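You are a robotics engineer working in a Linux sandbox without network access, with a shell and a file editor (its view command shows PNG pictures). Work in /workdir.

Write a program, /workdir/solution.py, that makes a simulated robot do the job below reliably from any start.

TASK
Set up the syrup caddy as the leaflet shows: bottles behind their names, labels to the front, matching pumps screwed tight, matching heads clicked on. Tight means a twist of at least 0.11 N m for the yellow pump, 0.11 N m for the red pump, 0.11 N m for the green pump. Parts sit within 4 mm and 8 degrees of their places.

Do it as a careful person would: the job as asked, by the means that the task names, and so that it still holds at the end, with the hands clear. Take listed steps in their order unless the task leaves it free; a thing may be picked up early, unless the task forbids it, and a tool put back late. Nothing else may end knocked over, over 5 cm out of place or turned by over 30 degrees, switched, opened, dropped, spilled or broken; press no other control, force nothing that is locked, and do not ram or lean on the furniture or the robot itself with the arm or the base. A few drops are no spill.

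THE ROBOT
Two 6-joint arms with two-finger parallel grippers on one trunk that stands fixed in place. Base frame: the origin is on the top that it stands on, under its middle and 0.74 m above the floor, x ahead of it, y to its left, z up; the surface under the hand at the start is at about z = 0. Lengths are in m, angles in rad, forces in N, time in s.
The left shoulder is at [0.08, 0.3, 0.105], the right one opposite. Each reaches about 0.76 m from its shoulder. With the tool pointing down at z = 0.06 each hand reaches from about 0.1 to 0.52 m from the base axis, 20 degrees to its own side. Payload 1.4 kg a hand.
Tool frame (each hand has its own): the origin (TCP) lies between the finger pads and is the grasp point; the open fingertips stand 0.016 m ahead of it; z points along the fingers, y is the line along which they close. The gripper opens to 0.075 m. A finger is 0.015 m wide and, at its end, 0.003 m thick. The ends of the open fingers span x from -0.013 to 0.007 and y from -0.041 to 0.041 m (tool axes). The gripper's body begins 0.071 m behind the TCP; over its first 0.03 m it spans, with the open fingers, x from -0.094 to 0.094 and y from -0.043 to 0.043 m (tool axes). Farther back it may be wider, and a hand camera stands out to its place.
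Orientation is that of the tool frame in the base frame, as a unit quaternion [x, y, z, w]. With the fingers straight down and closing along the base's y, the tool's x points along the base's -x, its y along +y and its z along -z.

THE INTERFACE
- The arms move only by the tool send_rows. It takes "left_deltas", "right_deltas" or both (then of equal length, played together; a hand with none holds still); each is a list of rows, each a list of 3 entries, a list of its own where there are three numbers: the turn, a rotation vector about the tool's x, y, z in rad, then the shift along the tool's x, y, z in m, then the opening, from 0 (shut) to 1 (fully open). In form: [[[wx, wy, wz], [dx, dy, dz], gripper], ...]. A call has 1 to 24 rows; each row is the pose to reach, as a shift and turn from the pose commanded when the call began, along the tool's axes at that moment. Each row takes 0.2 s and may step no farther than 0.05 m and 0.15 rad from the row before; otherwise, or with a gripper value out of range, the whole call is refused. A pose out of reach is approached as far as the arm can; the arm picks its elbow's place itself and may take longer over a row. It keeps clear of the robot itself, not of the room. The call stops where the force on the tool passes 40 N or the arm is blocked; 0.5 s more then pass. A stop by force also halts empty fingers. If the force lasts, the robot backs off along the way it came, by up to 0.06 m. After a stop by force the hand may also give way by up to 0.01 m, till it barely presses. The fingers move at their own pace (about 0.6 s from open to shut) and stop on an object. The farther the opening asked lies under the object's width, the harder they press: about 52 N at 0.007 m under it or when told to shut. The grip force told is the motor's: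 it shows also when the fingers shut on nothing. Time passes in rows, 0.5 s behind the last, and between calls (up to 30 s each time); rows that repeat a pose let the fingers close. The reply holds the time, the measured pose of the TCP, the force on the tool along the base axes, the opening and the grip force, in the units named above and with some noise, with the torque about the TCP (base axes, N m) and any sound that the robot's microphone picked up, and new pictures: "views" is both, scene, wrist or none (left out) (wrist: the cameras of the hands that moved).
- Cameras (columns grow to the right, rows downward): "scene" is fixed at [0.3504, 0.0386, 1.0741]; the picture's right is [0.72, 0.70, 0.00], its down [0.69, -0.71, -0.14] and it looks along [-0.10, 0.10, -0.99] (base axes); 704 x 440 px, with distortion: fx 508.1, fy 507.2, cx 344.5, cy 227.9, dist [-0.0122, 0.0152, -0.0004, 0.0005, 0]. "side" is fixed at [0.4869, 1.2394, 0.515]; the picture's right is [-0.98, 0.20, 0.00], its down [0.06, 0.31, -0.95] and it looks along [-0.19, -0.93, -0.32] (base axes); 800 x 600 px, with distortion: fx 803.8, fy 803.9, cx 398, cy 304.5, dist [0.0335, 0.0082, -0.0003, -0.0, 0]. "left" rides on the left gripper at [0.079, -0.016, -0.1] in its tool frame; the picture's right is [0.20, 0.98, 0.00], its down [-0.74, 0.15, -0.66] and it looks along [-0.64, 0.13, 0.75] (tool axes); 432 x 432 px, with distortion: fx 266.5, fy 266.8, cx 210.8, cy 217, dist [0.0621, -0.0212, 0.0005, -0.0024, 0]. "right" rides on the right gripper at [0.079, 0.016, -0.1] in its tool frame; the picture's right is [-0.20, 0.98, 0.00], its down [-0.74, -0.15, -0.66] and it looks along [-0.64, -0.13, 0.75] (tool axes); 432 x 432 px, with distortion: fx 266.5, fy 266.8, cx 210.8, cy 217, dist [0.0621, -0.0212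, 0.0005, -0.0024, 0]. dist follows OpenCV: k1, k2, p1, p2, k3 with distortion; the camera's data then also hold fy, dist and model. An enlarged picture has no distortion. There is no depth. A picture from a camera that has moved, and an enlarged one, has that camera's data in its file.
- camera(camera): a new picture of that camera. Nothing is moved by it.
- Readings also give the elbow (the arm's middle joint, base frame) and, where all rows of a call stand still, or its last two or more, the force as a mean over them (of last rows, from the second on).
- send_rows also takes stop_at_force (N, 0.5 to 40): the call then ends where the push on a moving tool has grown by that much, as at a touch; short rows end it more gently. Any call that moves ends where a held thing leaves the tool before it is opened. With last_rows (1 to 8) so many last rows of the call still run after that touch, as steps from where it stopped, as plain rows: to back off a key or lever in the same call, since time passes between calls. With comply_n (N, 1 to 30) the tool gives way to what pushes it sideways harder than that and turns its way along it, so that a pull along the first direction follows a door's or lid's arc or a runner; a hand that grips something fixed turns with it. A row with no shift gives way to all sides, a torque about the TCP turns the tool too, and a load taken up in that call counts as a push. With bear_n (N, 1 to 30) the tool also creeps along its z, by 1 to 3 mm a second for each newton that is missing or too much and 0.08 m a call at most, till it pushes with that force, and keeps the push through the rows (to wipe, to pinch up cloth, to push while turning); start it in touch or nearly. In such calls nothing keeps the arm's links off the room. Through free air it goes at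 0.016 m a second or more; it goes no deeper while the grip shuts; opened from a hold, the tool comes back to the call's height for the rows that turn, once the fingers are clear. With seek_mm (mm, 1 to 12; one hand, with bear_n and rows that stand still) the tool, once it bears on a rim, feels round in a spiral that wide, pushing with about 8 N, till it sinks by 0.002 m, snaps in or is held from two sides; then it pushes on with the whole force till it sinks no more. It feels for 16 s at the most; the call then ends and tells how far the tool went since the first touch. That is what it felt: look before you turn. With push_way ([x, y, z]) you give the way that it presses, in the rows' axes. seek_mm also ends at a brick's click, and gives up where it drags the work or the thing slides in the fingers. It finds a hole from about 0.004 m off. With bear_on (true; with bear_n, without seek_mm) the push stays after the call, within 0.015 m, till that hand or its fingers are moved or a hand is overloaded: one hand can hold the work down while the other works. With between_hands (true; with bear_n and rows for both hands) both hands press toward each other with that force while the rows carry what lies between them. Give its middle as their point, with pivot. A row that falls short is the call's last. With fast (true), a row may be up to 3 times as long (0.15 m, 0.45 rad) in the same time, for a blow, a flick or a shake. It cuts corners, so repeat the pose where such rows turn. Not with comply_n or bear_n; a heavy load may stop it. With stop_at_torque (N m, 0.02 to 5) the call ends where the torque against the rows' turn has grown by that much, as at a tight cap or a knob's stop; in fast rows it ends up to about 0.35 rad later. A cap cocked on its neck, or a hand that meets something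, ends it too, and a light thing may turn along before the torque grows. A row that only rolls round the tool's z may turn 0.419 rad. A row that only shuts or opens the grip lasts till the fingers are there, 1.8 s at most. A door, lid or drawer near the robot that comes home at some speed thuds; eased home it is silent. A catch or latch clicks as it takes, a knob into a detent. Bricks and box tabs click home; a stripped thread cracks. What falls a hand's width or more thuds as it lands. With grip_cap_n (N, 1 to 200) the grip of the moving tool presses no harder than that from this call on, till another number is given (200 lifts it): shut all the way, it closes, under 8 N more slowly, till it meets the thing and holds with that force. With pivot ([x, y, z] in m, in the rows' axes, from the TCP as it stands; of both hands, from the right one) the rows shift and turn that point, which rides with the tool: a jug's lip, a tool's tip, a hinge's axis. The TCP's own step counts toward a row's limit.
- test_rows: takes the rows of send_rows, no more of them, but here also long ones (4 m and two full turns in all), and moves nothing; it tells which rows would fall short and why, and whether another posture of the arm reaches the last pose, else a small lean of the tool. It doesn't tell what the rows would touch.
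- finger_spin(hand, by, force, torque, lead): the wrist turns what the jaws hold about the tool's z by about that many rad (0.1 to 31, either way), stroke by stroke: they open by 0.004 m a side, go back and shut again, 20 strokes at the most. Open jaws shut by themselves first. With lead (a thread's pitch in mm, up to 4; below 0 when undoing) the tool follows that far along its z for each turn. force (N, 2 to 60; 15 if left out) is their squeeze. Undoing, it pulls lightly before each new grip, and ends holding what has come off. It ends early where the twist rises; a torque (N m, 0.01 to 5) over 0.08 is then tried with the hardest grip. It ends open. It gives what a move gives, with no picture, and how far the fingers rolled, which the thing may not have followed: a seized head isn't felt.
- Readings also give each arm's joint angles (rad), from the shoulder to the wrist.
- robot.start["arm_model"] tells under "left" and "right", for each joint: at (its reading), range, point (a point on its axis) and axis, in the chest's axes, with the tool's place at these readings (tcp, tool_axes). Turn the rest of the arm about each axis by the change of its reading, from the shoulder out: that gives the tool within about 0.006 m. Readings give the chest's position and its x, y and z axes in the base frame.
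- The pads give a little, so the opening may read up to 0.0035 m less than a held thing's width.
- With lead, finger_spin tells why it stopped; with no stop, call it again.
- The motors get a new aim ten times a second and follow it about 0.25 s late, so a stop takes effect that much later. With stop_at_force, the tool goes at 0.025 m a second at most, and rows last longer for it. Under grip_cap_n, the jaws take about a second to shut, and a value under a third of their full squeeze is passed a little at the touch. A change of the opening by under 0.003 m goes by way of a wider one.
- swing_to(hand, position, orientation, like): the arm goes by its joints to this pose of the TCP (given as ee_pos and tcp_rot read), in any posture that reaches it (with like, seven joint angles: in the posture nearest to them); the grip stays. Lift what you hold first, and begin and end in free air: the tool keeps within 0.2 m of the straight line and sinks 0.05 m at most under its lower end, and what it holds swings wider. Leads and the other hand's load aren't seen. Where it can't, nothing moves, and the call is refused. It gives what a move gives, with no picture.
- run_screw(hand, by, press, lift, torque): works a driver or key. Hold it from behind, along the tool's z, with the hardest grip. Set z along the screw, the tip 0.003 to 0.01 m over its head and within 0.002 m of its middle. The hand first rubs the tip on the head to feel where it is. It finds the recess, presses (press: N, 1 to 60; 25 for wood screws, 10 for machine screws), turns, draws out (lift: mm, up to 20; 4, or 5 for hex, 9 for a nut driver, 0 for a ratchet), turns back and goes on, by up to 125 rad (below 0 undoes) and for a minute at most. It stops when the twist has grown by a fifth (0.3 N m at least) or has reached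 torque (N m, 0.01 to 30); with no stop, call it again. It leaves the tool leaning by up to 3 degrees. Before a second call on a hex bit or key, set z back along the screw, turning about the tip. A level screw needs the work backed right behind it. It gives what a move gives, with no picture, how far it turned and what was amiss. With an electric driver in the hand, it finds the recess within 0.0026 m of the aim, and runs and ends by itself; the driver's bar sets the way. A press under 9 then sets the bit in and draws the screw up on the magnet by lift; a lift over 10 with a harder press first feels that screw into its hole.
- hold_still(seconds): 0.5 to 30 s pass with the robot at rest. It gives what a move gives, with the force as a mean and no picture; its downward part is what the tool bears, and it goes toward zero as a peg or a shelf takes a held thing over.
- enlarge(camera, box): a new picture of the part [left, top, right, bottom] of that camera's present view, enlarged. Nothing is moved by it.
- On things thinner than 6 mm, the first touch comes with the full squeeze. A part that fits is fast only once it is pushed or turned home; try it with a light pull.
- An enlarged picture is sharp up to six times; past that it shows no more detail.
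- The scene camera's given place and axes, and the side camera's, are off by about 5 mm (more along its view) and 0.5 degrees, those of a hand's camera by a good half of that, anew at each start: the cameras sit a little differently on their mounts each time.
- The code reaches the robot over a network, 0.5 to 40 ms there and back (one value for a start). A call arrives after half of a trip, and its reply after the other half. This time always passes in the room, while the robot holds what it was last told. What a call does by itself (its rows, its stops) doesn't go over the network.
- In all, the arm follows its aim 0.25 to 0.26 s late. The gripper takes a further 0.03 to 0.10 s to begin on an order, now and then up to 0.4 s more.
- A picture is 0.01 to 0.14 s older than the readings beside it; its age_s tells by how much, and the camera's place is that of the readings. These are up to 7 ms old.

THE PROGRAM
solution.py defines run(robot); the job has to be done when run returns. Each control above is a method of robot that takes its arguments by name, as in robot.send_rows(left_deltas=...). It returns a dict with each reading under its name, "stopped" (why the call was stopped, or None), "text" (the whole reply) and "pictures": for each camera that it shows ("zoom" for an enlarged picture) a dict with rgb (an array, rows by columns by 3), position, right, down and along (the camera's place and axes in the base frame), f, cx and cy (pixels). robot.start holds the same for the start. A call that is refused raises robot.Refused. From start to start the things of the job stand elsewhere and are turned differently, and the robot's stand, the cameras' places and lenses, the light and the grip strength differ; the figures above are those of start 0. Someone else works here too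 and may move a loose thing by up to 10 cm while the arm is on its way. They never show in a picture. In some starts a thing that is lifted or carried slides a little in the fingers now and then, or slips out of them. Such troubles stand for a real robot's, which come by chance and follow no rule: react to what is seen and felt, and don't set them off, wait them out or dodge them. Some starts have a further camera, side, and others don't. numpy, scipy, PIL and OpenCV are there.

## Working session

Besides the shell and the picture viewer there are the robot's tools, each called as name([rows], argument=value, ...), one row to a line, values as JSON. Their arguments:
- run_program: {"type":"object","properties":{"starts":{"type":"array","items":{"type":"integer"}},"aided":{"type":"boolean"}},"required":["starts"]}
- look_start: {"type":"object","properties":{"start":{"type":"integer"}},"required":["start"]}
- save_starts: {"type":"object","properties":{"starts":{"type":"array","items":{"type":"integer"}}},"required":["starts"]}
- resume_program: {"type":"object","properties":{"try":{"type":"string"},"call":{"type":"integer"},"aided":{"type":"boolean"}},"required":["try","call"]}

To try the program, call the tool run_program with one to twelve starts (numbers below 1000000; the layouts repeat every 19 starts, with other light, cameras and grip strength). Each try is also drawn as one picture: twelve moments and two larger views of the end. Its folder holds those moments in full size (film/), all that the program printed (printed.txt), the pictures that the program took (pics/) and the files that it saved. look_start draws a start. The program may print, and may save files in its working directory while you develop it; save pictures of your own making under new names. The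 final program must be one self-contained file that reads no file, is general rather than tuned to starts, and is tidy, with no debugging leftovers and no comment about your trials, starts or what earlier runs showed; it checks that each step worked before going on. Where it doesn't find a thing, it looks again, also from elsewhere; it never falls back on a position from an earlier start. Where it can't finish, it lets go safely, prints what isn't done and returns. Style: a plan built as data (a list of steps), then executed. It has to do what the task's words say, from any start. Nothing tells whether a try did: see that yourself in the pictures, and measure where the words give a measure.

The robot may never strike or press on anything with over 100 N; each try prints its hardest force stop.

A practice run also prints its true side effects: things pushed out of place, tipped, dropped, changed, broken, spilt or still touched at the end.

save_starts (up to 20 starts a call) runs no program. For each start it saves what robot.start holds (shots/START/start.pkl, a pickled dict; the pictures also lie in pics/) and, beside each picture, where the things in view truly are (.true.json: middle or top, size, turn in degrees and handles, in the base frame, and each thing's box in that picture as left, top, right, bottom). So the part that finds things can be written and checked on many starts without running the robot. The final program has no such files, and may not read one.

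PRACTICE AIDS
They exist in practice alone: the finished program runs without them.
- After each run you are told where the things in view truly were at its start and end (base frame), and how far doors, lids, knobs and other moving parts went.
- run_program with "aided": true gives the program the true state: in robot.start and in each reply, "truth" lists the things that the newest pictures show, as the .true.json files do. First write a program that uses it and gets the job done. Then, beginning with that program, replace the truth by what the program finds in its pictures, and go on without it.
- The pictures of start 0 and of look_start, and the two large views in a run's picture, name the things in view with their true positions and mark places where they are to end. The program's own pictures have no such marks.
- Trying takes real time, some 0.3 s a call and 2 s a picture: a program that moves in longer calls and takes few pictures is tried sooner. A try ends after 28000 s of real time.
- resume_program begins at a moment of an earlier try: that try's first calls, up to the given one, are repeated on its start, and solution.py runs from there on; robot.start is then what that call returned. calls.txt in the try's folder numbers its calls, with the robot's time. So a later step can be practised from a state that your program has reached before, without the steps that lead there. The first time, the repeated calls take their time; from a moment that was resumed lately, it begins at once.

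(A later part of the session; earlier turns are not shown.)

run_program(starts=[203,204,205,206,207,208,209,210,211,212,213,214])

```text
start 203: the program ran to its end; ended at 901 s after 603 calls; force stops 0; side effects: none; picture: runs/046_start203/film.png
truly, at the start (base frame, m): small vanilla bottle middle [0.461, 0.224, 0.062], turned 54.0 degrees; small cherry bottle middle [0.398, 0.124, 0.062], turned -46.0 degrees; small mint bottle middle [0.495, 0.395, 0.062], turned -120.0 degrees; yellow pump middle [0.225, -0.07, 0.089], turned -127.0 degrees; yellow pump head middle [0.164, 0.114, 0.011], turned -56.0 degrees; red pump middle [0.3, 0.028, 0.089], turned -127.0 degrees; red pump head middle [0.067, 0.049, 0.011], turned -117.0 degrees; green pump middle [0.262, -0.021, 0.089], turned -127.0 degrees; green pump head middle [0.124, 0.002, 0.011], turned 77.0 degrees; syrup caddy middle [0.315, 0.216, 0.018], turned -135.0 degrees; syrup leaflet middle [0.463, -0.088, 0.133], turned -136.0 degrees; pump stand middle [0.262, -0.021, 0.056], turned -127.0 degrees
truly, at the end (base frame, m): small vanilla bottle middle [0.378, 0.279, 0.071], turned -138.0 degrees; small cherry bottle middle [0.315, 0.216, 0.071], turned -138.0 degrees; small mint bottle middle [0.251, 0.152, 0.071], turned -137.0 degrees; yellow pump middle [0.378, 0.279, 0.096], turned -63.0 degrees; yellow pump head middle [0.37, 0.288, 0.165], turned -135.0 degrees; red pump middle [0.315, 0.216, 0.096], turned -93.0 degrees; red pump head middle [0.306, 0.224, 0.165], turned -136.0 degrees; green pump middle [0.251, 0.152, 0.096], turned -123.0 degrees; green pump head middle [0.243, 0.161, 0.165], turned -136.0 degrees; syrup leaflet middle [0.463, -0.088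, 0.133], turned -136.0 degrees; pump stand middle [0.262, -0.021, 0.056], turned -127.0 degrees
The caddy is set up.

start 204: the program ran to its end; ended at 1061 s after 684 calls; force stops 0; side effects: none; picture: runs/046_start204/film.png
truly, at the start (base frame, m): small vanilla bottle middle [0.387, 0.355, 0.062], turned -57.0 degrees; small cherry bottle middle [0.483, 0.088, 0.062], turned -23.0 degrees; small mint bottle middle [0.503, 0.195, 0.062], turned -78.0 degrees; yellow pump middle [0.352, -0.101, 0.089], turned -128.0 degrees; yellow pump head middle [0.222, 0.19, 0.011], turned 109.0 degrees; red pump middle [0.428, -0.003, 0.089], turned -128.0 degrees; red pump head middle [0.215, -0.013, 0.011], turned -93.0 degrees; green pump middle [0.39, -0.052, 0.089], turned -128.0 degrees; green pump head middle [0.111, -0.045, 0.011], turned -130.0 degrees; syrup caddy middle [0.35, 0.18, 0.018], turned -135.0 degrees; pump stand middle [0.39, -0.052, 0.056], turned -128.0 degrees; syrup leaflet middle [0.606, -0.086, 0.133], turned -134.0 degrees
truly, at the end (base frame, m): small vanilla bottle middle [0.414, 0.244, 0.071], turned -137.0 degrees; small cherry bottle middle [0.35, 0.18, 0.071], turned -137.0 degrees; small mint bottle middle [0.286, 0.116, 0.071], turned -137.0 degrees; yellow pump middle [0.414, 0.244, 0.096], turned -92.0 degrees; yellow pump head middle [0.405, 0.252, 0.165], turned -135.0 degrees; red pump middle [0.35, 0.18, 0.096], turned -121.0 degrees; red pump head middle [0.342, 0.188, 0.165], turned -135.0 degrees; green pump middle [0.286, 0.116, 0.096], turned -123.0 degrees; green pump head middle [0.278, 0.125, 0.165], turned -135.0 degrees
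Could not click the yellow head on: the yellow head is not where it was thought to be.
The caddy is set up.

start 205: the program ran to its end; ended at 1101 s after 772 calls; force stops 0; side effects: none; picture: runs/046_start205/film.png
truly, at the start (base frame, m): small vanilla bottle middle [0.379, 0.327, 0.062], turned -131.0 degrees; small cherry bottle middle [0.449, 0.057, 0.062], turned 37.0 degrees; small mint bottle middle [0.538, 0.132, 0.062], turned -34.0 degrees; yellow pump middle [0.304, -0.113, 0.089], turned -142.0 degrees; yellow pump head middle [0.096, 0.072, 0.011], turned -161.0 degrees; red pump middle [0.402, -0.037, 0.089], turned -142.0 degrees; red pump head middle [0.104, -0.051, 0.011], turned -81.0 degrees; green pump middle [0.353, -0.075, 0.089], turned -142.0 degrees; green pump head middle [0.019, -0.106, 0.011], turned -166.0 degrees; syrup caddy middle [0.279, 0.11, 0.018], turned -135.0 degrees; pump stand middle [0.353, -0.075, 0.056], turned -142.0 degrees; syrup leaflet middle [0.526, -0.16, 0.133], turned -137.0 degrees
truly, at the end (base frame, m): small vanilla bottle middle [0.342, 0.173, 0.071], turned -136.0 degrees; small cherry bottle middle [0.279, 0.11, 0.071], turned -137.0 degrees; small mint bottle middle [0.216, 0.046, 0.071], turned -138.0 degrees; yellow pump middle [0.342, 0.173, 0.096], turned -119.0 degrees; yellow pump head middle [0.334, 0.182, 0.165], turned -135.0 degrees; red pump middle [0.279, 0.11, 0.096], turned -136.0 degrees; red pump head middle [0.271, 0.118, 0.165], turned -136.0 degrees; green pump middle [0.216, 0.046, 0.096], turned -151.0 degrees; green pump head middle [0.207, 0.055, 0.165], turned -135.0 degrees; syrup leaflet middle [0.526, -0.16, 0.133], turned -137.0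 degrees; pump stand middle [0.353, -0.075, 0.056], turned -142.0 degrees
Could not get the green head within reach: the left arm was stopped: stopped in row 4 (left hand): the held thing left the tool; the commanded pose is now the measured one.
The caddy is set up.

start 206: the program ran to its end; ended at 1013 s after 847 calls; force stops 0; side effects: none; picture: runs/046_start206/film.png
truly, at the start (base frame, m): small vanilla bottle middle [0.37, 0.387, 0.062], turned -118.0 degrees; small cherry bottle middle [0.448, 0.099, 0.062], turned -124.0 degrees; small mint bottle middle [0.496, 0.276, 0.062], turned 38.0 degrees; yellow pump middle [0.242, -0.026, 0.089], turned -163.0 degrees; yellow pump head middle [0.093, 0.162, 0.011], turned 26.0 degrees; red pump middle [0.36, 0.01, 0.089], turned -163.0 degrees; red pump head middle [0.072, 0.092, 0.011], turned -154.0 degrees; green pump middle [0.301, -0.008, 0.089], turned -163.0 degrees; green pump head middle [0.144, -0.111, 0.011], turned -129.0 degrees; syrup caddy middle [0.279, 0.18, 0.018], turned -135.0 degrees; pump stand middle [0.301, -0.008, 0.056], turned -163.0 degrees; syrup leaflet middle [0.544, -0.075, 0.133], turned -131.0 degrees
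truly, at the end (base frame, m): small vanilla bottle middle [0.343, 0.244, 0.071], turned -137.0 degrees; small cherry bottle middle [0.279, 0.18, 0.071], turned -138.0 degrees; small mint bottle middle [0.216, 0.117, 0.071], turned -137.0 degrees; yellow pump middle [0.343, 0.244, 0.096], turned -123.0 degrees; yellow pump head middle [0.335, 0.252, 0.165], turned -135.0 degrees; red pump middle [0.279, 0.18, 0.096], turned -151.0 degrees; red pump head middle [0.271, 0.189, 0.165], turned -136.0 degrees; green pump middle [0.216, 0.117, 0.096], turned -151.0 degrees; green pump head middle [0.207, 0.125, 0.165], turned -135.0 degrees; syrup leaflet middle [0.544, -0.075, 0.133], turned -131.0 degrees; pump stand middle [0.301, -0.008, 0.056], turned -163.0 degrees
Could not stand the yellow bottle behind its name: there is no clear way for the hand.
Could not stand the green bottle behind its name: the left arm was stopped: stopped in row 9 (left hand): the held thing left the tool; the commanded pose is now the measured one.
The caddy is set up.

start 207: the program ran to its end; ended at 901 s after 690 calls; force stops 0; side effects: none; picture: runs/046_start207/film.png
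truly, at the start (base frame, m): small vanilla bottle middle [0.456, 0.37, 0.062], turned -103.0 degrees; small cherry bottle middle [0.429, 0.167, 0.062], turned 34.0 degrees; small mint bottle middle [0.584, 0.257, 0.062], turned -100.0 degrees; yellow pump middle [0.298, -0.023, 0.089], turned -113.0 degrees; yellow pump head middle [0.115, 0.18, 0.011], turned -178.0 degrees; red pump middle [0.347, 0.091, 0.089], turned -113.0 degrees; red pump head middle [0.07, 0.076, 0.011], turned -94.0 degrees; green pump middle [0.322, 0.034, 0.089], turned -113.0 degrees; green pump head middle [0.158, -0.078, 0.011], turned -108.0 degrees; syrup caddy middle [0.315, 0.216, 0.018], turned -135.0 degrees; pump stand middle [0.322, 0.034, 0.056], turned -113.0 degrees; syrup leaflet middle [0.561, -0.038, 0.133], turned -137.0 degrees
truly, at the end (base frame, m): small vanilla bottle middle [0.38, 0.279, 0.071], turned -135.0 degrees; small cherry bottle middle [0.315, 0.215, 0.071], turned -136.0 degrees; small mint bottle middle [0.251, 0.152, 0.071], turned -137.0 degrees; yellow pump middle [0.38, 0.279, 0.096], turned -59.0 degrees; yellow pump head middle [0.371, 0.288, 0.165], turned -135.0 degrees; red pump middle [0.315, 0.215, 0.096], turned -92.0 degrees; red pump head middle [0.307, 0.224, 0.165], turned -135.0 degrees; green pump middle [0.251, 0.152, 0.096], turned -109.0 degrees; green pump head middle [0.243, 0.161, 0.165], turned -137.0 degrees; syrup leaflet middle [0.561, -0.038, 0.133], turned -137.0 degrees; pump stand middle [0.322, 0.034, 0.056], turned -113.0 degrees
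The caddy is set up.

start 208: the program ran to its end; ended at 848 s after 530 calls; force stops 0; side effects: none; picture: runs/046_start208/film.png
truly, at the start (base frame, m): small vanilla bottle middle [0.48, 0.379, 0.062], turned 86.0 degrees; small cherry bottle middle [0.403, 0.157, 0.062], turned -118.0 degrees; small mint bottle middle [0.569, 0.209, 0.062], turned 179.0 degrees; yellow pump middle [0.259, -0.042, 0.089], turned -142.0 degrees; yellow pump head middle [0.182, 0.1, 0.011], turned -157.0 degrees; red pump middle [0.356, 0.035, 0.089], turned -142.0 degrees; red pump head middle [0.05, 0.106, 0.011], turned -125.0 degrees; green pump middle [0.307, -0.004, 0.089], turned -142.0 degrees; green pump head middle [0.134, -0.047, 0.011], turned -123.0 degrees; syrup caddy middle [0.315, 0.216, 0.018], turned -135.0 degrees; pump stand middle [0.307, -0.004, 0.056], turned -142.0 degrees; syrup leaflet middle [0.535, -0.057, 0.133], turned -133.0 degrees
truly, at the end (base frame, m): small vanilla bottle middle [0.378, 0.279, 0.071], turned -137.0 degrees; small cherry bottle middle [0.315, 0.216, 0.071], turned -137.0 degrees; small mint bottle middle [0.251, 0.152, 0.071], turned -137.0 degrees; yellow pump middle [0.378, 0.279, 0.096], turned -91.0 degrees; yellow pump head middle [0.37, 0.288, 0.165], turned -136.0 degrees; red pump middle [0.315, 0.216, 0.096], turned -122.0 degrees; red pump head middle [0.306, 0.224, 0.165], turned -135.0 degrees; green pump middle [0.251, 0.152, 0.096], turned -124.0 degrees; green pump head middle [0.242, 0.16, 0.165], turned -134.0 degrees
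The caddy is set up.

start 209: the program ran to its end; ended at 879 s after 619 calls; force stops 0; side effects: none; picture: runs/046_start209/film.png
truly, at the start (base frame, m): small vanilla bottle middle [0.407, 0.279, 0.062], turned 78.0 degrees; small cherry bottle middle [0.424, 0.051, 0.062], turned -137.0 degrees; small mint bottle middle [0.497, 0.243, 0.062], turned -151.0 degrees; yellow pump middle [0.232, -0.161, 0.089], turned -130.0 degrees; yellow pump head middle [0.109, 0.015, 0.011], turned -149.0 degrees; red pump middle [0.312, -0.066, 0.089], turned -130.0 degrees; red pump head middle [0.156, -0.101, 0.011], turned -93.0 degrees; green pump middle [0.272, -0.113, 0.089], turned -130.0 degrees; green pump head middle [0.027, -0.116, 0.011], turned -126.0 degrees; syrup caddy middle [0.279, 0.11, 0.018], turned -135.0 degrees; pump stand middle [0.272, -0.113, 0.056], turned -130.0 degrees; syrup leaflet middle [0.524, -0.146, 0.133], turned -141.0 degrees
truly, at the end (base frame, m): small vanilla bottle middle [0.343, 0.173, 0.071], turned -137.0 degrees; small cherry bottle middle [0.279, 0.11, 0.071], turned -137.0 degrees; small mint bottle middle [0.216, 0.046, 0.071], turned -137.0 degrees; yellow pump middle [0.343, 0.173, 0.096], turned -79.0 degrees; yellow pump head middle [0.335, 0.182, 0.165], turned -135.0 degrees; red pump middle [0.279, 0.11, 0.096], turned -122.0 degrees; red pump head middle [0.271, 0.118, 0.165], turned -135.0 degrees; green pump middle [0.216, 0.046, 0.096], turned -123.0 degrees; green pump head middle [0.207, 0.054, 0.165], turned -135.0 degrees; syrup leaflet middle [0.524, -0.146, 0.133], turned -141.0 degrees; pump stand middle [0.272, -0.113, 0.056], turned -130.0 degrees
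The caddy is set up.

start 210: the program ran to its end; ended at 826 s after 522 calls; force stops 0; side effects: none; picture: runs/046_start210/film.png
truly, at the start (base frame, m): small vanilla bottle middle [0.118, -0.078, 0.062], turned -7.0 degrees; small cherry bottle middle [0.279, -0.014, 0.062], turned 17.0 degrees; small mint bottle middle [0.129, 0.062, 0.062], turned 86.0 degrees; yellow pump middle [0.583, -0.22, 0.089], turned -28.0 degrees; yellow pump head middle [0.41, -0.309, 0.011], turned -41.0 degrees; red pump middle [0.474, -0.161, 0.089], turned -28.0 degrees; red pump head middle [0.34, -0.372, 0.011], turned -14.0 degrees; green pump middle [0.528, -0.19, 0.089], turned -28.0 degrees; green pump head middle [0.44, -0.454, 0.011], turned -2.0 degrees; pump stand middle [0.528, -0.19, 0.056], turned -28.0 degrees; syrup caddy middle [0.279, -0.18, 0.018], turned -45.0 degrees; syrup leaflet middle [0.562, 0.076, 0.133], turned -45.0 degrees
truly, at the end (base frame, m): small vanilla bottle middle [0.216, -0.117, 0.071], turned -47.0 degrees; small cherry bottle middle [0.279, -0.18, 0.071], turned -48.0 degrees; small mint bottle middle [0.343, -0.244, 0.071], turned -47.0 degrees; yellow pump middle [0.216, -0.117, 0.096], turned 9.0 degrees; yellow pump head middle [0.207, -0.125, 0.165], turned -45.0 degrees; red pump middle [0.279, -0.18, 0.096], turned -19.0 degrees; red pump head middle [0.271, -0.189, 0.165], turned -45.0 degrees; green pump middle [0.343, -0.244, 0.096], turned -33.0 degrees; green pump head middle [0.335, -0.252, 0.165], turned -45.0 degrees; syrup leaflet middle [0.562, 0.076, 0.133], turned -45.0 degrees
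The caddy is set up.

start 211: the program ran to its end; ended at 1069 s after 737 calls; force stops 0; side effects: none; picture: runs/046_start211/film.png
truly, at the start (base frame, m): small vanilla bottle middle [0.379, 0.367, 0.062], turned -47.0 degrees; small cherry bottle middle [0.438, 0.103, 0.062], turned 100.0 degrees; small mint bottle middle [0.541, 0.237, 0.062], turned 51.0 degrees; yellow pump middle [0.294, -0.071, 0.089], turned -164.0 degrees; yellow pump head middle [0.121, 0.098, 0.011], turned -131.0 degrees; red pump middle [0.413, -0.036, 0.089], turned -164.0 degrees; red pump head middle [0.158, 0.008, 0.011], turned 80.0 degrees; green pump middle [0.354, -0.054, 0.089], turned -164.0 degrees; green pump head middle [0.108, -0.056, 0.011], turned -107.0 degrees; syrup caddy middle [0.315, 0.145, 0.018], turned -135.0 degrees; pump stand middle [0.354, -0.054, 0.056], turned -164.0 degrees; syrup leaflet middle [0.566, -0.127, 0.133], turned -136.0 degrees
truly, at the end (base frame, m): small vanilla bottle middle [0.378, 0.208, 0.071], turned -137.0 degrees; small cherry bottle middle [0.315, 0.145, 0.071], turned -138.0 degrees; small mint bottle middle [0.251, 0.081, 0.071], turned -137.0 degrees; yellow pump middle [0.378, 0.208, 0.096], turned -119.0 degrees; yellow pump head middle [0.37, 0.217, 0.165], turned -136.0 degrees; red pump middle [0.315, 0.145, 0.096], turned -136.0 degrees; red pump head middle [0.306, 0.154, 0.165], turned -135.0 degrees; green pump middle [0.251, 0.081, 0.096], turned -166.0 degrees; green pump head middle [0.242, 0.09, 0.165], turned -135.0 degrees; syrup leaflet middle [0.566, -0.127, 0.133], turned -136.0 degrees
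Could not click the red head on: the red head is not where it was thought to be.
The caddy is set up.

start 212: the program ran to its end; ended at 948 s after 732 calls; force stops 0; side effects: none; picture: runs/046_start212/film.png
truly, at the start (base frame, m): small vanilla bottle middle [0.439, 0.37, 0.062], turned -128.0 degrees; small cherry bottle middle [0.464, 0.176, 0.062], turned -19.0 degrees; small mint bottle middle [0.535, 0.275, 0.062], turned -151.0 degrees; yellow pump middle [0.255, -0.03, 0.089], turned -143.0 degrees; yellow pump head middle [0.148, 0.216, 0.011], turned -152.0 degrees; red pump middle [0.354, 0.045, 0.089], turned -143.0 degrees; red pump head middle [0.103, 0.143, 0.011], turned -122.0 degrees; green pump middle [0.304, 0.007, 0.089], turned -143.0 degrees; green pump head middle [0.153, -0.048, 0.011], turned -131.0 degrees; syrup caddy middle [0.315, 0.216, 0.018], turned -135.0 degrees; pump stand middle [0.304, 0.007, 0.056], turned -143.0 degrees; syrup leaflet middle [0.562, -0.025, 0.133], turned -127.0 degrees
truly, at the end (base frame, m): small vanilla bottle middle [0.378, 0.279, 0.071], turned -137.0 degrees; small cherry bottle middle [0.316, 0.216, 0.071], turned -136.0 degrees; small mint bottle middle [0.251, 0.152, 0.071], turned -137.0 degrees; yellow pump middle [0.378, 0.279, 0.096], turned -91.0 degrees; yellow pump head middle [0.37, 0.288, 0.165], turned -135.0 degrees; red pump middle [0.316, 0.216, 0.096], turned -120.0 degrees; red pump head middle [0.307, 0.224, 0.165], turned -135.0 degrees; green pump middle [0.251, 0.152, 0.096], turned -137.0 degrees; green pump head middle [0.243, 0.16, 0.165], turned -135.0 degrees
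The caddy is set up.

start 213: the program ran to its end; ended at 813 s after 522 calls; force stops 0; side effects: none; picture: runs/046_start213/film.png
truly, at the start (base frame, m): small vanilla bottle middle [0.4, 0.428, 0.062], turned -152.0 degrees; small cherry bottle middle [0.438, 0.173, 0.062], turned 5.0 degrees; small mint bottle middle [0.506, 0.288, 0.062], turned -85.0 degrees; yellow pump middle [0.263, -0.029, 0.089], turned -157.0 degrees; yellow pump head middle [0.105, 0.152, 0.011], turned -131.0 degrees; red pump middle [0.377, 0.018, 0.089], turned -157.0 degrees; red pump head middle [0.07, 0.105, 0.011], turned -86.0 degrees; green pump middle [0.32, -0.006, 0.089], turned -157.0 degrees; green pump head middle [0.099, -0.052, 0.011], turned -101.0 degrees; syrup caddy middle [0.315, 0.216, 0.018], turned -135.0 degrees; pump stand middle [0.32, -0.006, 0.056], turned -157.0 degrees; syrup leaflet middle [0.616, -0.031, 0.133], turned -138.0 degrees
truly, at the end (base frame, m): small vanilla bottle middle [0.378, 0.279, 0.071], turned -138.0 degrees; small cherry bottle middle [0.315, 0.216, 0.071], turned -138.0 degrees; small mint bottle middle [0.251, 0.152, 0.071], turned -137.0 degrees; yellow pump middle [0.378, 0.279, 0.096], turned -106.0 degrees; yellow pump head middle [0.37, 0.288, 0.165], turned -135.0 degrees; red pump middle [0.315, 0.216, 0.096], turned -138.0 degrees; red pump head middle [0.306, 0.224, 0.165], turned -135.0 degrees; green pump middle [0.251, 0.152, 0.096], turned -137.0 degrees; green pump head middle [0.243, 0.161, 0.165], turned -136.0 degrees; pump stand middle [0.32, -0.006, 0.056], turned -157.0 degrees
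The caddy is set up.

start 214: the program ran to its end; ended at 957 s after 686 calls; force stops 0; side effects: none; picture: runs/046_start214/film.png
truly, at the start (base frame, m): small vanilla bottle middle [0.331, 0.384, 0.062], turned -79.0 degrees; small cherry bottle middle [0.463, 0.158, 0.062], turned -158.0 degrees; small mint bottle middle [0.553, 0.309, 0.062], turned 52.0 degrees; yellow pump middle [0.278, 0.009, 0.089], turned -143.0 degrees; yellow pump head middle [0.136, 0.21, 0.011], turned -179.0 degrees; red pump middle [0.378, 0.083, 0.089], turned -143.0 degrees; red pump head middle [0.158, 0.046, 0.011], turned -152.0 degrees; green pump middle [0.328, 0.046, 0.089], turned -143.0 degrees; green pump head middle [0.13, 0.002, 0.011], turned -125.0 degrees; syrup caddy middle [0.315, 0.216, 0.018], turned -135.0 degrees; pump stand middle [0.328, 0.046, 0.056], turned -143.0 degrees; syrup leaflet middle [0.539, -0.088, 0.133], turned -136.0 degrees
truly, at the end (base frame, m): small vanilla bottle middle [0.379, 0.279, 0.071], turned -137.0 degrees; small cherry bottle middle [0.315, 0.215, 0.071], turned -137.0 degrees; small mint bottle middle [0.251, 0.152, 0.071], turned -137.0 degrees; yellow pump middle [0.379, 0.279, 0.096], turned -91.0 degrees; yellow pump head middle [0.37, 0.288, 0.165], turned -135.0 degrees; red pump middle [0.315, 0.215, 0.096], turned -121.0 degrees; red pump head middle [0.306, 0.224, 0.165], turned -135.0 degrees; green pump middle [0.251, 0.152, 0.096], turned -137.0 degrees; green pump head middle [0.243, 0.16, 0.165], turned -135.0 degrees
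The caddy is set up.
```

```bash
cd /workdir; sed -n 900,1400p solution.py
```

```text
        self.read(robot.start)
        self.aim = self.nominal(self.q)
        self.mount = inv(self.aim) @ self.lens.told
        self.forget_errors()

    def forget_errors(self):
        self.belief.reset(self, np.diag(np.r_[JOINT_OFFSETS, JOINT_PLAY] ** 2))
        self.correct(-self.errors)
        self.belief.put(self.camera, self, self.mount, spread(2.5, 2.5, 0.35, 0.35))
        self.belief.put(self.fingers, self, np.eye(4), spread(0.2, 0.2, 0.3, 0.3))

    def frames(self, q):
        return link_frames(self.parent.at, q + self.errors[:6] + self.errors[6:])

    def joints(self, tool):
        return solve_joints(self.parent.at, tool) - self.errors[:6] - self.errors[6:]

    def eased(self, tools):
        """Postures for these poses, with the fingers tipped outward as far as the wrist needs it."""
        x, y, _ = (tools[:, :3, 3] - self.home[:3, 3]).T
        heading = rot(2, np.arctan2(y, x))[:, None]
        tipped = heading @ rot(1, -np.arange(0, 45) * DEG) @ np.swapaxes(heading, -1, -2) @ tools[:, None, :3, :3]
        q = self.joints(pose(tipped, tools[:, None, :3, 3]))
        return q[np.arange(len(q)), (slack(q) > 0.03).argmax(1)]

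    def nominal(self, q):
        return link_frames(self.home, q)[-1]

    def jacobian(self, q):
        *links, tool = self.frames(q)
        axes = np.array([frame[:3, axis] for frame, axis in zip(links, JOINT_AXES)])
        return np.c_[np.cross(axes, [tool[:3, 3] - frame[:3, 3] for frame in links]), axes].T

    def effect(self):
        return np.tile(self.jacobian(self.q), 2)

    def correct(self, error):
        self.errors = self.errors + error
        self.local = link_frames(np.eye(4), self.q + self.errors[:6] + self.errors[6:])[-1]

    def links(self, q=None):
        frames = self.frames(self.q if q is None else q)
        return [Thing(kind, local=frames[k]) for kind, k in (('upper arm', 1), ('forearm', 2), ('wrist', 3), ('hand', 6))]

    def read(self, reply):
        """Take over the readings of a reply."""
        a = reply[f'{self.hand}_joint angles']
        q = np.array([-self.side * a[0], a[1], a[3], a[4], self.side * (a[5] - np.pi / 2), self.side * a[6]])
        finer = solve_joints(self.home, pose(self.nominal(q)[:3, :3], reply[f'{self.hand}_ee_pos']))
        q = finer if abs(finer - q).max() < 0.02 else q
        if self.q is not None:
            kept = np.exp(-norm(q - self.q) / 0.8)
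            self.errors[6:] *= kept
            self.belief.fade(self.belief.rows[self][6:], kept, np.diag((1 - kept ** 2) * JOINT_PLAY ** 2))
        self.q, self.reply = q, reply
        self.correct(0)
        if reply[f'{self.hand}_opening'] != self.gap:
            self.gap = reply[f'{self.hand}_opening']
            self.fingers.parts = fingers(self.gap)

    def rows(self, aims):
        return [[Rotation.from_matrix(step[:3, :3]).as_rotvec().tolist(), step[:3, 3].tolist(),
                 float(np.clip(self.asked / FULL_OPENING, 0, 1))] for step in inv(self.aim) @ aims]

    def send(self, aims, **options):
        """One call with these motor poses as its rows."""
        trail = np.vstack([self.aim[None], aims])
        self.read(self.robot.send_rows(**{f'{self.hand}_deltas': self.rows(aims)}, **options))
        self.aim = self.nominal(self.q) if self.reply['stopped'] else aims[-1]
        self.heard += ' '.join(line for line in self.reply['text'].split('\n') if line.startswith('heard'))
        if 'out of reach' in self.reply['text']:
            reached = norm(trail[:, :3, 3] - self.nominal(self.q)[:3, 3], axis=1).argmin()
            self.rest(trail[:max(reached, 1)])
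            if len(aims) > 1:
                self.refused = np.vstack([self.refused, trail[reached + 1:reached + 2]])
                raise Trouble(f'the {self.hand} arm fell short of a pose')
        return self.reply

    def guard_gap(self, q, leeway=0.0):
        """About how far these postures are from those that the robot forbids, or has refused before."""
        points = place(self.nominal(q), GUARDED)[:, None]
        gaps = (norm(np.maximum(abs(points - CORES) - CORE_SIZES, 0), axis=-1) - KEPT_OFF).min((1, 2)) + leeway
        return np.minimum(gaps, norm(points - place(self.refused, GUARDED), axis=-1).max(-1).min(-1, initial=1) - 0.008)

    def allows(self, tool):
        """Whether the robot would let the hand take this pose, and one a little worse."""
        around = self.joints(pose(p=rot(2, np.arange(8) * np.pi / 4) @ [0.003, 0, 0]) @ tool)
        gaps = np.nan_to_num(self.guard_gap(around), nan=1.0)
        rows = {f'{self.hand}_deltas': self.rows(self.nominal(np.nan_to_num(around[[gaps.argmin()]])))}
        return gaps.min() > 0.05 or 'no clear posture' not in self.robot.test_rows(**rows)['text']

    def rest(self, trail):
        """Set the aim anew, where the hand is or else back along its trail, after a call that has left it unknown."""
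        here = self.nominal(np.clip(self.q + self.lead.parts[:, 0], LOWEST + 0.01, HIGHEST - 0.01))
        self.lead.way = np.zeros(6)
        for aim in [here, *trail[::-1]]:
            try:
                self.read(self.robot.swing_to(hand=self.hand, position=aim[:3, 3].tolist(),
                                              orientation=Rotation.from_matrix(aim[:3, :3]).as_quat().tolist()))
            except self.robot.Refused:
                continue
            self.aim = aim
            return

    def grip(self, opening, squeeze=FULL_SQUEEZE):
        self.asked = opening
        self.lead.load()
        self.send(self.aim[None], grip_cap_n=squeeze)

    def pace(self, path, step):
        """Postures along a path, a row's length apart, with a gentle start and end."""
        tools = self.nominal(path)
        turns = Rotation.from_matrix(tools[1:, :3, :3] @ np.swapaxes(tools[:-1, :3, :3], 1, 2)).magnitude()
        lengths = np.maximum(norm(np.diff(tools[:, :3, 3], axis=0), axis=1) / step, turns / min(0.11, 6 * step))
        passed = np.r_[0, np.cumsum(np.maximum(lengths, abs(np.diff(path, axis=0)).max(1) / 0.16) + 1e-9)]
        count = int(passed[-1] + 2) if passed[-1] > 0.5 else 1
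        speeds = np.minimum(1, np.minimum(np.arange(count) + 0.7, count - np.arange(count) - 0.3) / 1.2)
        marks = np.cumsum(speeds) / speeds.sum() * passed[-1]
        return np.stack([np.interp(marks, passed, path[:, joint]) for joint in range(6)], -1)

    def follow(self, path, step=0.03, free=True, **options):
        """Move through these postures, leading each joint by its sag and by its friction."""
        corners = np.vstack([self.q, path])
        if not np.isfinite(corners).all():
            raise Trouble(f'the {self.hand} arm does not reach that far')
        path = np.vstack([corners[:1]] + [np.linspace(a, b, int(abs(b - a).max() / 0.03) + 2)[1:]
                                          for a, b in zip(corners, corners[1:])])
        before, aims, self.heard, self.parked = self.q, [self.aim], '', False
        for q in self.pace(path, step):
            command, before = np.clip(q + self.lead.ahead(q - before), LOWEST + 0.002, HIGHEST - 0.002), q
            aims.extend(between(aims[-1], self.nominal(command), 0.048, 0.145))
        aims = np.array(aims[1:] + aims[-1:] * 4)
        for first in range(0, len(aims), 24):
            if self.send(aims[first:first + 24], **options)['stopped']:
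                raise Trouble(f'the {self.hand} arm was stopped: {self.reply["stopped"]}')
        if free:
            self.lead.learn(command - self.q)

    def straining(self, q, force):
        """The posture to ask for so that the tool, held at q, pushes straight down with this force."""
        return q - force * self.jacobian(q)[2] / STIFFNESS

    def settle(self, goal, within=0.0006, body=None):
        """Creep up on a pose of the tool, or of what it holds."""
        body = body or self
        for _ in range(4):
            miss = twist(body.at, goal)
            if max(norm(miss[:3]), 0.05 * norm(miss[3:])) < within:
                break
            self.follow(self.joints(goal @ inv(body.at) @ self.at)[None])


# ---------------------------------------------------------------- keeping clear, and finding paths

def beads(*lines):
    """Spheres (x, y, z, radius; mm) strung along lines, each given by its two ends and their number."""
    return np.vstack([np.linspace(a, b, count) for a, b, count in lines]) * MM


FINGER_BEADS = beads(((5, 1.5, 14.5, 1.5), (2, 5, -22, 5), 6), ((-5, 1.5, 14.5, 1.5), (-35, 4, -22, 4), 6),
                     ((-1, 8, -32, 8), (-4, 13, -48, 13), 2), ((-42, 5, -32, 6), (-84, 10, -54, 9), 4),
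                     ((-14, 4, -8, 4), (-32, 11, -46, 11), 3))
LINK_BEADS = {
    1: beads(((0, 0, 0.0, 46), (0, 0, 264, 46), 5)),
    2: beads(((40, 0, 60, 42), (245, 0, 60, 42), 5)),
    3: beads(((0, 0, 0, 42), (0, 0, -74, 38), 3), ((40, 0, -74, 36), (72, 0, -74, 37), 2)),
    6: beads(*[((x, -48, -71, 16), (x, 48, -71, 16), 5) for x in (-80, -55, -30, -4)],
             ((-44, 0, -112, 33), (-44, 0, -140, 33), 2), ((-80, 0, -100, 20), (-80, 0, -110, 20), 1),
             ((0, 0, -122, 14), (60, 0, -110, 20), 4)),
}
CAMERA_BEAD = beads(((0, 0, -8, 24), (0, 0, -8, 24), 1))
LOAD_BEADS = {
    'bottle': beads(*[((x, y, 8, 8), (x, y, 83, 8), 6) for x in (-17.5, 0, 17.5) for y in (-17.5, 0, 17.5) if x or y],
                    ((0, 0, 108, 17), (0, 0, 108, 17), 1)),
    'pump': beads(((0, 0, -89, 3), (0, 0, -26, 3), 10), ((0, 0, -15, 8), (0, 0, -7, 8), 2),
                  *[((x, y, 6, 6), (x, y, 14, 6), 2) for x, y in ((-11, 0), (11, 0), (0, -11), (0, 11))]),
    'head': beads(((0, 0, 11, 11), (0, 0, 11, 11), 1), ((0, -16, 16, 4), (0, -32, 16, 4), 3)),
}
FAR = 0.05
FLATTEST = 100 * DEG


class Room:
    """What one arm, with its opening and its load, has to keep clear of; floor is a height that the hand stays above.

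    leeway lets the hand come nearer to the robot's own body, where the robot is then asked whether it allows that.
    """

    def __init__(self, arm, things, opening, load=None, hold=None, floor=0.0, leeway=0.0):
        self.arm, self.floor, self.leeway = arm, floor, leeway
        self.things = [(inv(thing.at), thing.solids()) for thing in things]
        jaw = FINGER_BEADS + [0, opening / 2, 0, 0]
        hand = [LINK_BEADS[6], jaw, jaw * [1, -1, 1, 1], self.carried(arm.camera.local, CAMERA_BEAD)]
        if load is not None:
            hand.append(self.carried(hold, LOAD_BEADS[load.kind]))
        self.beads = {**LINK_BEADS, 6: np.vstack(hand)}
        self.radii = np.concatenate([spheres[:, 3] for spheres in self.beads.values()])

    @staticmethod
    def carried(at, spheres):
        return np.c_[place(at, spheres[:, :3]), spheres[:, 3]]

    def clearance(self, q):
        """The least gap, up to FAR, in each of these postures; below zero also where the joints can't do it."""
        gaps, able = np.full(len(q), -1.0), (slack(q) > 0) & (q[:, 1:4].sum(1) > FLATTEST)
        if not able.any():
            return gaps
        frames = self.arm.frames(q[able])
        centres = np.concatenate([place(frames[k], spheres[:, :3]) for k, spheres in self.beads.items()], 1)
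        points, radii = centres.reshape(-1, 3), np.tile(self.radii, len(centres))
        hand = len(self.beads[6])
        free = points[:, 2] - radii
        free.reshape(len(centres), -1)[:, -hand:] -= self.floor
        for back, solids in self.things:
            local = place(back, points)
            for solid in solids:
                near = np.flatnonzero((abs(local - solid.centre) < solid.half + 0.046 + FAR).all(1))
                if len(near):
                    free[near] = np.minimum(free[near], solid.distance(local[near]) - radii[near])
        own = place(inv(frames[1]), centres[:, -hand:])
        own[..., 2] -= np.clip(own[..., 2], 0, 0.264)
        body = norm(own, axis=-1) - self.radii[-hand:] - 0.05
        overhead = place(inv(frames[0]), frames[4][:, None, :3, 3])[..., 0]
        guarded = self.arm.guard_gap(q[able], self.leeway)
        free = np.c_[free.reshape(len(centres), -1), 3 * body, 3 * (overhead - 0.035), guarded]
        gaps[able] = np.minimum(free.min(1), FAR)
        return gaps


def find_path(room, start, goal, postures, bounds, scale, margin, rounds, rises=()):
    """Postures along a clear way between two points of some space, or None.

    postures turns points into joint angles; scale turns their differences into metres, roughly.
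    Where the straight way is blocked, each of the rises is tried at both ends, and then random ways.
    """
    ends = np.array([start, goal])
    given = np.maximum(room.clearance(postures(ends)), -0.02) - 0.001
    random = np.random.default_rng(0)

    def line(a, b):
        return np.linspace(a, b, int(norm((b - a) * scale) / 0.008) + 2)

    def clear(a, b):
        """The part of the line from a toward b that is clear."""
        points = line(a, b)
        from_ends = norm((points[:, None] - ends) * scale, axis=-1)
        needed = np.minimum((given + 0.3 * np.maximum(from_ends - 0.01, 0)).min(1), margin)
        for first in range(0, len(points), 24):
            bad = np.flatnonzero(room.clearance(postures(points[first:first + 24])) < needed[first:first + 24])
            if len(bad):
                return points[:first + bad[0]], False
        return points, True

    def grow(tree, toward):
        nearest = min(tree, key=lambda branch: norm((branch[-1] - toward) * scale))
        points, whole = clear(nearest[-1], toward)
        if len(points) > 2 or whole:
            tree.append(nearest + [points[-1] if whole else points[int(0.8 * (len(points) - 1))]])
        return whole

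    trees = [[start]], [[goal]]
    met = straight = grow(trees[0], goal) and grow(trees[1], goal)
    for rise in rises:
        met = met or grow(trees[0], start + rise) and grow(trees[1], goal + rise) and grow(trees[0], goal + rise)
    for turn in range(rounds):
        if met:
            break
        mine, other = trees[turn % 2], trees[1 - turn % 2]
        count, wild = len(mine), random.uniform(*bounds)
        grow(mine, ends[turn % 2] + (wild - ends[turn % 2]) * random.choice([0.15, 0.4, 1, 1]))
        met = len(mine) > count and grow(other, mine[-1][-1])
    if not met:
        return None
    way = trees[0][-1] + trees[1][-1][-2::-1]
    for _ in range(0 if straight else 40):
        pieces = [line(a, b)[:-1] for a, b in zip(way, way[1:])]
        points = np.vstack(pieces + [goal])
        legs = np.r_[np.repeat(np.arange(len(pieces)), [len(piece) for piece in pieces]), len(pieces) - 1]
        i, j = np.sort(random.integers(0, len(points), 2))
        if legs[i] < legs[j] and clear(points[i], points[j])[1]:
            way = way[:legs[i] + 1] + [points[i], points[j]] + way[legs[j] + 1:]
    return postures(np.vstack([line(a, b) for a, b in zip(way, way[1:])]))


def joint_path(room, start, goal, margin, rounds=400):
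    """A way from one posture to another."""
    low, high = np.minimum(start, goal), np.maximum(start, goal)
    bounds = (np.minimum(low, [low[0] - 0.4, -0.9, 0.7, 0.2, -0.3, low[5] - 0.5]),
              np.maximum(high, [high[0] + 0.4, 0.6, 1.9, 1.5, 0.3, high[5] + 0.5]))
    return find_path(room, start, goal, lambda q: q, bounds, np.array([0.35, 0.35, 0.35, 0.25, 0.17, 0.12]), margin, rounds)


def load_path(room, thing, hold, start, goal, margin, rounds=400):
    """A way for a held thing. An upright bottle stays so; its points are heading, reach, height and twist."""
    arm, foot = room.arm, room.arm.home[:3, 3] * [1, 1, 0]
    ends = arm.joints(np.array([start, goal]) @ inv(hold))
    if slack(ends[1]) < 0 or np.isnan(ends).any():
        return None
    if thing.stance != 'bottle':
        return joint_path(room, *ends, margin, rounds)

    def postures(points):
        heading, reach, height, turn = points.T
        spots = foot + np.c_[reach * np.cos(heading), reach * np.sin(heading), height]
        return arm.joints(upright(spots, heading + turn - across) @ inv(hold))

    def point(at):
        x, y, z = at[:3, 3] - foot
        return np.array([np.arctan2(y, x), np.hypot(x, y), z, wrap(yaw_of(at) + across - np.arctan2(y, x))])

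    across = np.arctan2(-hold[1, 0], hold[1, 1])
    ends = np.array([point(start), point(goal)])
    low, high = ends.min(0), ends.max(0)
    bounds = [low[0] - 0.4, 0.14, low[2], -2.0], [high[0] + 0.4, high[1] + 0.06, 0.24, 2.0]
    rises = np.outer([0.03, 0.1, 0.14, 0.17], [0, 0, 1, 0])
    return find_path(room, *ends, postures, bounds, np.array([0.35, 1, 1, 0.12]), margin, rounds, rises)


# ---------------------------------------------------------------- the table as the robot knows it

MET = 0.45
ENOUGH_POINTS = 10
MARGIN = 0.018
TALLEST = 0.16
FINGERTIPS = np.array([[0, -0.045, 0.02], [0, 0.045, -0.02]])
MIDDLE = np.array([0.28, 0.0, 0.0])
PARKED = np.array([(heading, *fold, 0, 0) for heading in np.linspace(-2.4, 2.4, 25)
                   for fold in ((-0.65, 1.45, 1.4), (-0.5, 1.35, 1.4), (-0.1, 1.0, 1.4))])

# How surely a thing sits in its place on each kind of thing, and on the table.
SEATS = {'caddy': spread(1.5, 0.5, 0.4, 2), 'stand': spread(0.8, 0.3, 1.5, 0.01), 'bottle': spread(0.6, 1.5, 1.5, 0.01),
         'pump': spread(0.6, 1.5, 2, 3)}
ON_TABLE = spread(2.5, 0.2, 0.2, 3)
ASKEW = spread(2.5, 0.5, 2, 4)


def drift(thing):
    """How a thing may have shifted unnoticed: in the fingers, on its seat or on the table."""
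    if isinstance(thing.parent, Arm):
        rolls = {'bottle': (0.6, 4, 0.6), 'pump': (1.5, 5, 1.5), 'head': (2, 5, 5)}[thing.kind]
        pads = lever(thing.local[:3, 3])
        return pads @ np.diag(np.r_[np.array([2.5, 0.3, 3]) * MM, np.array(rolls) * DEG] ** 2) @ pads.T
    if thing.parent is not None:
        return 2 * SEATS[thing.parent.kind]
    return 2 * (ASKEW if thing.stance in FALLEN or thing.kind == 'pump' else ON_TABLE)


class World:
    """The arms, the cameras and the things, and the ways to look at them and to get about between them."""

    def __init__(self, robot):
        self.robot, self.belief, self.things = robot, Belief(), {}
        self.arms = [Arm(robot, hand, self.belief) for hand in SHOULDERS]
        self.starts = np.array([arm.at[:3, 3] for arm in self.arms])
        self.scene = Body(View(robot.start['pictures']['scene']).told)
        self.belief.reset(self.scene, spread(5, 8, 0.7, 0.6))
        self.fixtures = [Thing('post', local=np.eye(4)), Thing('pole', local=pose(rot(1, -19.2 * DEG), (-0.01, 0, 0.12)))]
        self.random, self.trained, self.done = np.random.default_rng(1), set(), set()
        self.lost, self.doubted, self.vacated, self.dead_ends = {}, set(), [], []
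        self.slots, self.plates, self.faces = {}, np.full((2, 3), -1), {}

    def add(self, thing, covariance, parent=None):
        """Take up a thing that was found; what was known of it before no longer counts."""
        known = self.things.setdefault(thing.name, thing)
        self.belief.put(known, parent, thing.at if parent is None else inv(parent.at) @ thing.at, covariance)
        known.stance = thing.stance
        self.forget(known)
        return known

    def forget(self, thing):
        self.done = {(act, name) for act, name in self.done if name != thing.name}
        self.faces[thing.name] = np.full(4, np.nan)

    def remove(self, thing):
        self.belief.put(thing, None, thing.at, ON_TABLE)
        self.forget(thing)
        self.doubted.discard(thing.name)
        del self.things[thing.name]

    def lose(self, thing):
        """Note that a thing is no longer where it was; it may have fallen there."""
        self.lost[thing.name] = thing.at[:3, 3] * [1, 1, 0]
        self.remove(thing)

    def turn_frame(self, thing, angle):
        """Call another side of a symmetric thing its front; nothing moves by it."""
        turn = pose(rot(2, angle))
        thing.local = thing.local @ turn
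        for rider in self.riders(thing):
            rider.local = turn.T @ rider.local

    def all_but(self, thing):
        return [other for other in self.things.values() if other is not thing]

    def beside(self, thing):
        """The things that neither are this one nor ride on it."""
        thing = self.things.get(thing.name, thing)
        return [other for other in self.things.values() if other is not thing and not other.rides_on(thing)]

    def riders(self, thing):
        return [other for other in self.things.values() if other.parent is thing]

    def need(self, name):
        if name not in self.things:
            raise Trouble(f'the {name} has not been found')
        return self.things[name]

    def load_of(self, arm):
        return next((thing for thing in self.things.values() if thing.parent is arm), None)

    def nearest_arm(self, thing):
        return min(self.arms, key=lambda arm: norm(thing.at[:2, 3] - arm.home[:2, 3]))

    def robot_parts(self, but=None):
        return self.fixtures + [part for arm in self.arms if arm is not but for part in arm.links() + [arm.foot]]

    def room(self, arm, opening, without=(), **more):
        things = [thing for thing in self.things.values() if thing not in without and not thing.rides_on(arm)]
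        if 'leaflet' in self.things:
            front = level(self.things['leaflet'].at)
            things.append(Thing('wall', local=front @ shift(0, max(place(inv(front), self.starts)[:, 1].max(), 0.1), 0)))
        return Room(arm, things + self.robot_parts(arm), opening, **more)

    def ground(self, step=0.03):
        """Points of the table within the arms' reach and before the leaflet."""
        spots = np.mgrid[-0.15:0.7:step, -0.6:0.61:step, 0:1].reshape(3, -1).T
        if 'leaflet' in self.things:
            spots = spots[place(inv(level(self.things['leaflet'].at)), spots)[:, 1] < 0]
        gaps = norm(spots[:, None, :2] - [arm.home[:2, 3] for arm in self.arms], axis=-1).min(1)
        return spots[(gaps > 0.05) & (gaps < 0.63)]

    def chances(self, spots):
        """How likely each spot is to hold a missing thing: most so near where one was lost, else near the middle."""
        lost = [at for name, at in self.lost.items() if name not in self.things]
        return sum(weight * np.exp(-(norm(spots - at, axis=1) / width) ** 2)
                   for at, width, weight in [(MIDDLE, 0.28, 1)] + [(at, 0.14, 8) for at in lost])

    def free_spots(self, thing, later):
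        """Places with room around them now and later, amid those where things stand or have stood on the table."""
        standing = [other for world in (self, later) for other in world.things.values() if other.name != thing.name]
        footing = [body.at for body in standing + [arm.parent for arm in self.arms]] + self.vacated
        planes = ConvexHull([at[:2, 3] for at in footing]).equations
        spots = np.mgrid[0:0.6:0.035, -0.6:0.6:0.035, 0:1].reshape(3, -1).T
        spots = spots[(spots[:, :2] @ planes[:, :2].T + planes[:, 2]).max(1) < 0.05]
        for arm in self.arms:
            spots = spots[norm(spots[:, :2] - arm.home[:2, 3], axis=1) > 0.14]
        for other in standing + self.fixtures:
            for solid in other.solids():
                spots = spots[solid.distance(place(inv(other.at), spots + 0.01 * UP)) > 0.055]
        return spots

    def travel(self, arm, goal, opening, floor=0.0):
        """Take the empty hand to a posture; if it is stopped, it goes back the way it came."""
        if abs(goal - arm.q).max() < 0.01 and opening == arm.asked:
            return
        room, start = self.room(arm, max(opening, arm.gap), floor=floor), np.clip(arm.q, LOWEST + 0.01, HIGHEST - 0.01)
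        unsure = np.sqrt(np.linalg.eigvalsh(self.belief.doubt([arm])[:3, :3]).max())
        for margin in (min(MARGIN + unsure, 0.04), MARGIN, MARGIN / 3):
            path = joint_path(room, start, goal, margin)
            if path is not None:
                break
        else:
            raise Trouble('there is no clear way for the hand')
        arm.asked = opening
        try:
            arm.follow(path)
        except Trouble:
            arm.refused = np.vstack([arm.refused, arm.nominal(goal[None])])
            arm.follow(path[norm(path - arm.q, axis=1).argmin()::-1])
            raise

    def park(self, arm, spots=None):
        """Fold the arm up where it leaves most of the table, or of these spots, open from above and to the scene camera."""
        if arm.parked and spots is None:
            return
        spots = self.ground() if spots is None else spots
        postures = PARKED[self.room(arm, FULL_OPENING).clearance(PARKED) > 0.04]
        if 'leaflet' not in self.things:
            postures = postures[abs(postures[:, 0] - arm.q[0]) < 0.15]
        covered = [hidden(self.scene.at[:3, 3], spots, links) + 0.3 * hidden(10 * UP, spots, links)
                   for links in map(arm.links, postures)]
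        costs = np.average(covered, 1, self.chances(spots)) + 0.008 * norm(postures - arm.q, axis=1)
        self.travel(arm, postures[np.argmin(costs)], FULL_OPENING, np.clip(arm.at[2, 3] - 0.04, 0, TALLEST))
        arm.parked = True

    def find_fingers(self, arm):
        """Learn how the camera sits on its hand from where it shows the fingers; tells whether it showed both."""
        view, eye, doubt = self.view(arm.hand), arm.camera.at, self.belief.doubt([arm.camera, arm.fingers])
        scatter = 2 * doubt_between(doubt, eye, arm.fingers.at)
        guesses = likely_poses(view, eye, arm.fingers, [], [arm.fingers.at], scatter, 5)
        fit = max((Fit([view], eye, [arm.fingers], doubt, [], 0.015, guess) for guess in guesses), key=lambda fit: fit.merit)
        if fit.support[arm.fingers.name] > 0.7:
            self.belief.learn([arm.camera, arm.fingers], fit.nudges, fit.covariance)
        return fit.support[arm.fingers.name] > 0.7

    def make_ready(self, arm):
        """Park the other arm and, the first time, learn this arm's errors from a few looks in different postures."""
        for other in self.arms:
            if other is not arm:
                self.park(other)
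        if arm in self.trained:
```

```bash
cd /workdir; head -c 1500 runs/046_start204/calls.txt; echo; for s in 203 204 205 206 207 208 209 210 211 212 213 214; do echo == $s $(ls runs/046_start$s/pics | wc -l); grep -c . runs/046_start$s/calls.txt; grep -i -E "left the tool|thud|crack" runs/046_start$s/calls.txt | cut -c1-250; done
```

```text
1 0.2 s camera
2 4.2 s send_rows
3 6.9 s send_rows
4 12.4 s send_rows
5 14.5 s send_rows
6 17.8 s send_rows
7 17.8 s camera
8 17.8 s enlarge
9 17.8 s enlarge
10 17.9 s enlarge
11 17.9 s enlarge
12 17.9 s enlarge
13 17.9 s enlarge
14 18.0 s enlarge
15 49.3 s send_rows
16 52.5 s send_rows
17 52.5 s camera
18 52.5 s enlarge
19 52.5 s enlarge
20 52.6 s enlarge
21 52.6 s enlarge
22 52.6 s enlarge
23 52.6 s enlarge
24 52.6 s enlarge
25 61.6 s send_rows
26 61.6 s camera
27 61.7 s camera
28 61.9 s enlarge
29 66.8 s send_rows
30 66.8 s camera
31 66.9 s enlarge
32 71.8 s send_rows
33 71.8 s camera
34 71.9 s enlarge
35 75.7 s send_rows
36 75.7 s camera
37 75.8 s enlarge
38 76.0 s test_rows
39 76.6 s test_rows
40 76.7 s test_rows
41 76.7 s test_rows
42 76.9 s test_rows
43 76.9 s test_rows
44 76.9 s test_rows
45 80.2 s send_rows
46 80.2 s camera
47 80.2 s enlarge
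48 82.8 s send_rows
49 82.8 s camera
50 82.8 s enlarge
51 84.6 s send_rows
52 86.1 s send_rows
53 87.6 s send_rows
54 89.1 s send_rows
55 90.0 s send_rows
56 91.7 s send_rows
57 91.7 s camera
58 91.8 s enlarge
59 96.2 s send_rows
60 96.2 s camera
61 96.3 s enlarge
62 98.2 s send_rows
63 99.7 s send_rows
64 101.2 s send_rows
65 102.7 s send_rows
66 102.8 s camera
67 102.8 s enlarge
68 104.7 s send_rows
69 106.2 s send_rows
70 107.7 s send_rows
71 109.2 s send_rows
72 111.1 s send_rows
73 113.3 s send_rows
74 114.2 s send_rows
75 116.5 s send_rows
76 116.5 s camera
77 116.6 s enlarge
78 121.8 s send_rows
79 121.8 s camera
80 121.8 
== 203 384
603
== 204 470
684
== 205 486
772
== 206 516
847
== 207 420
690
== 208 364
530
== 209 400
619
== 210 372
522
== 211 490
737
== 212 408
732
== 213 364
522
== 214 436
686
```

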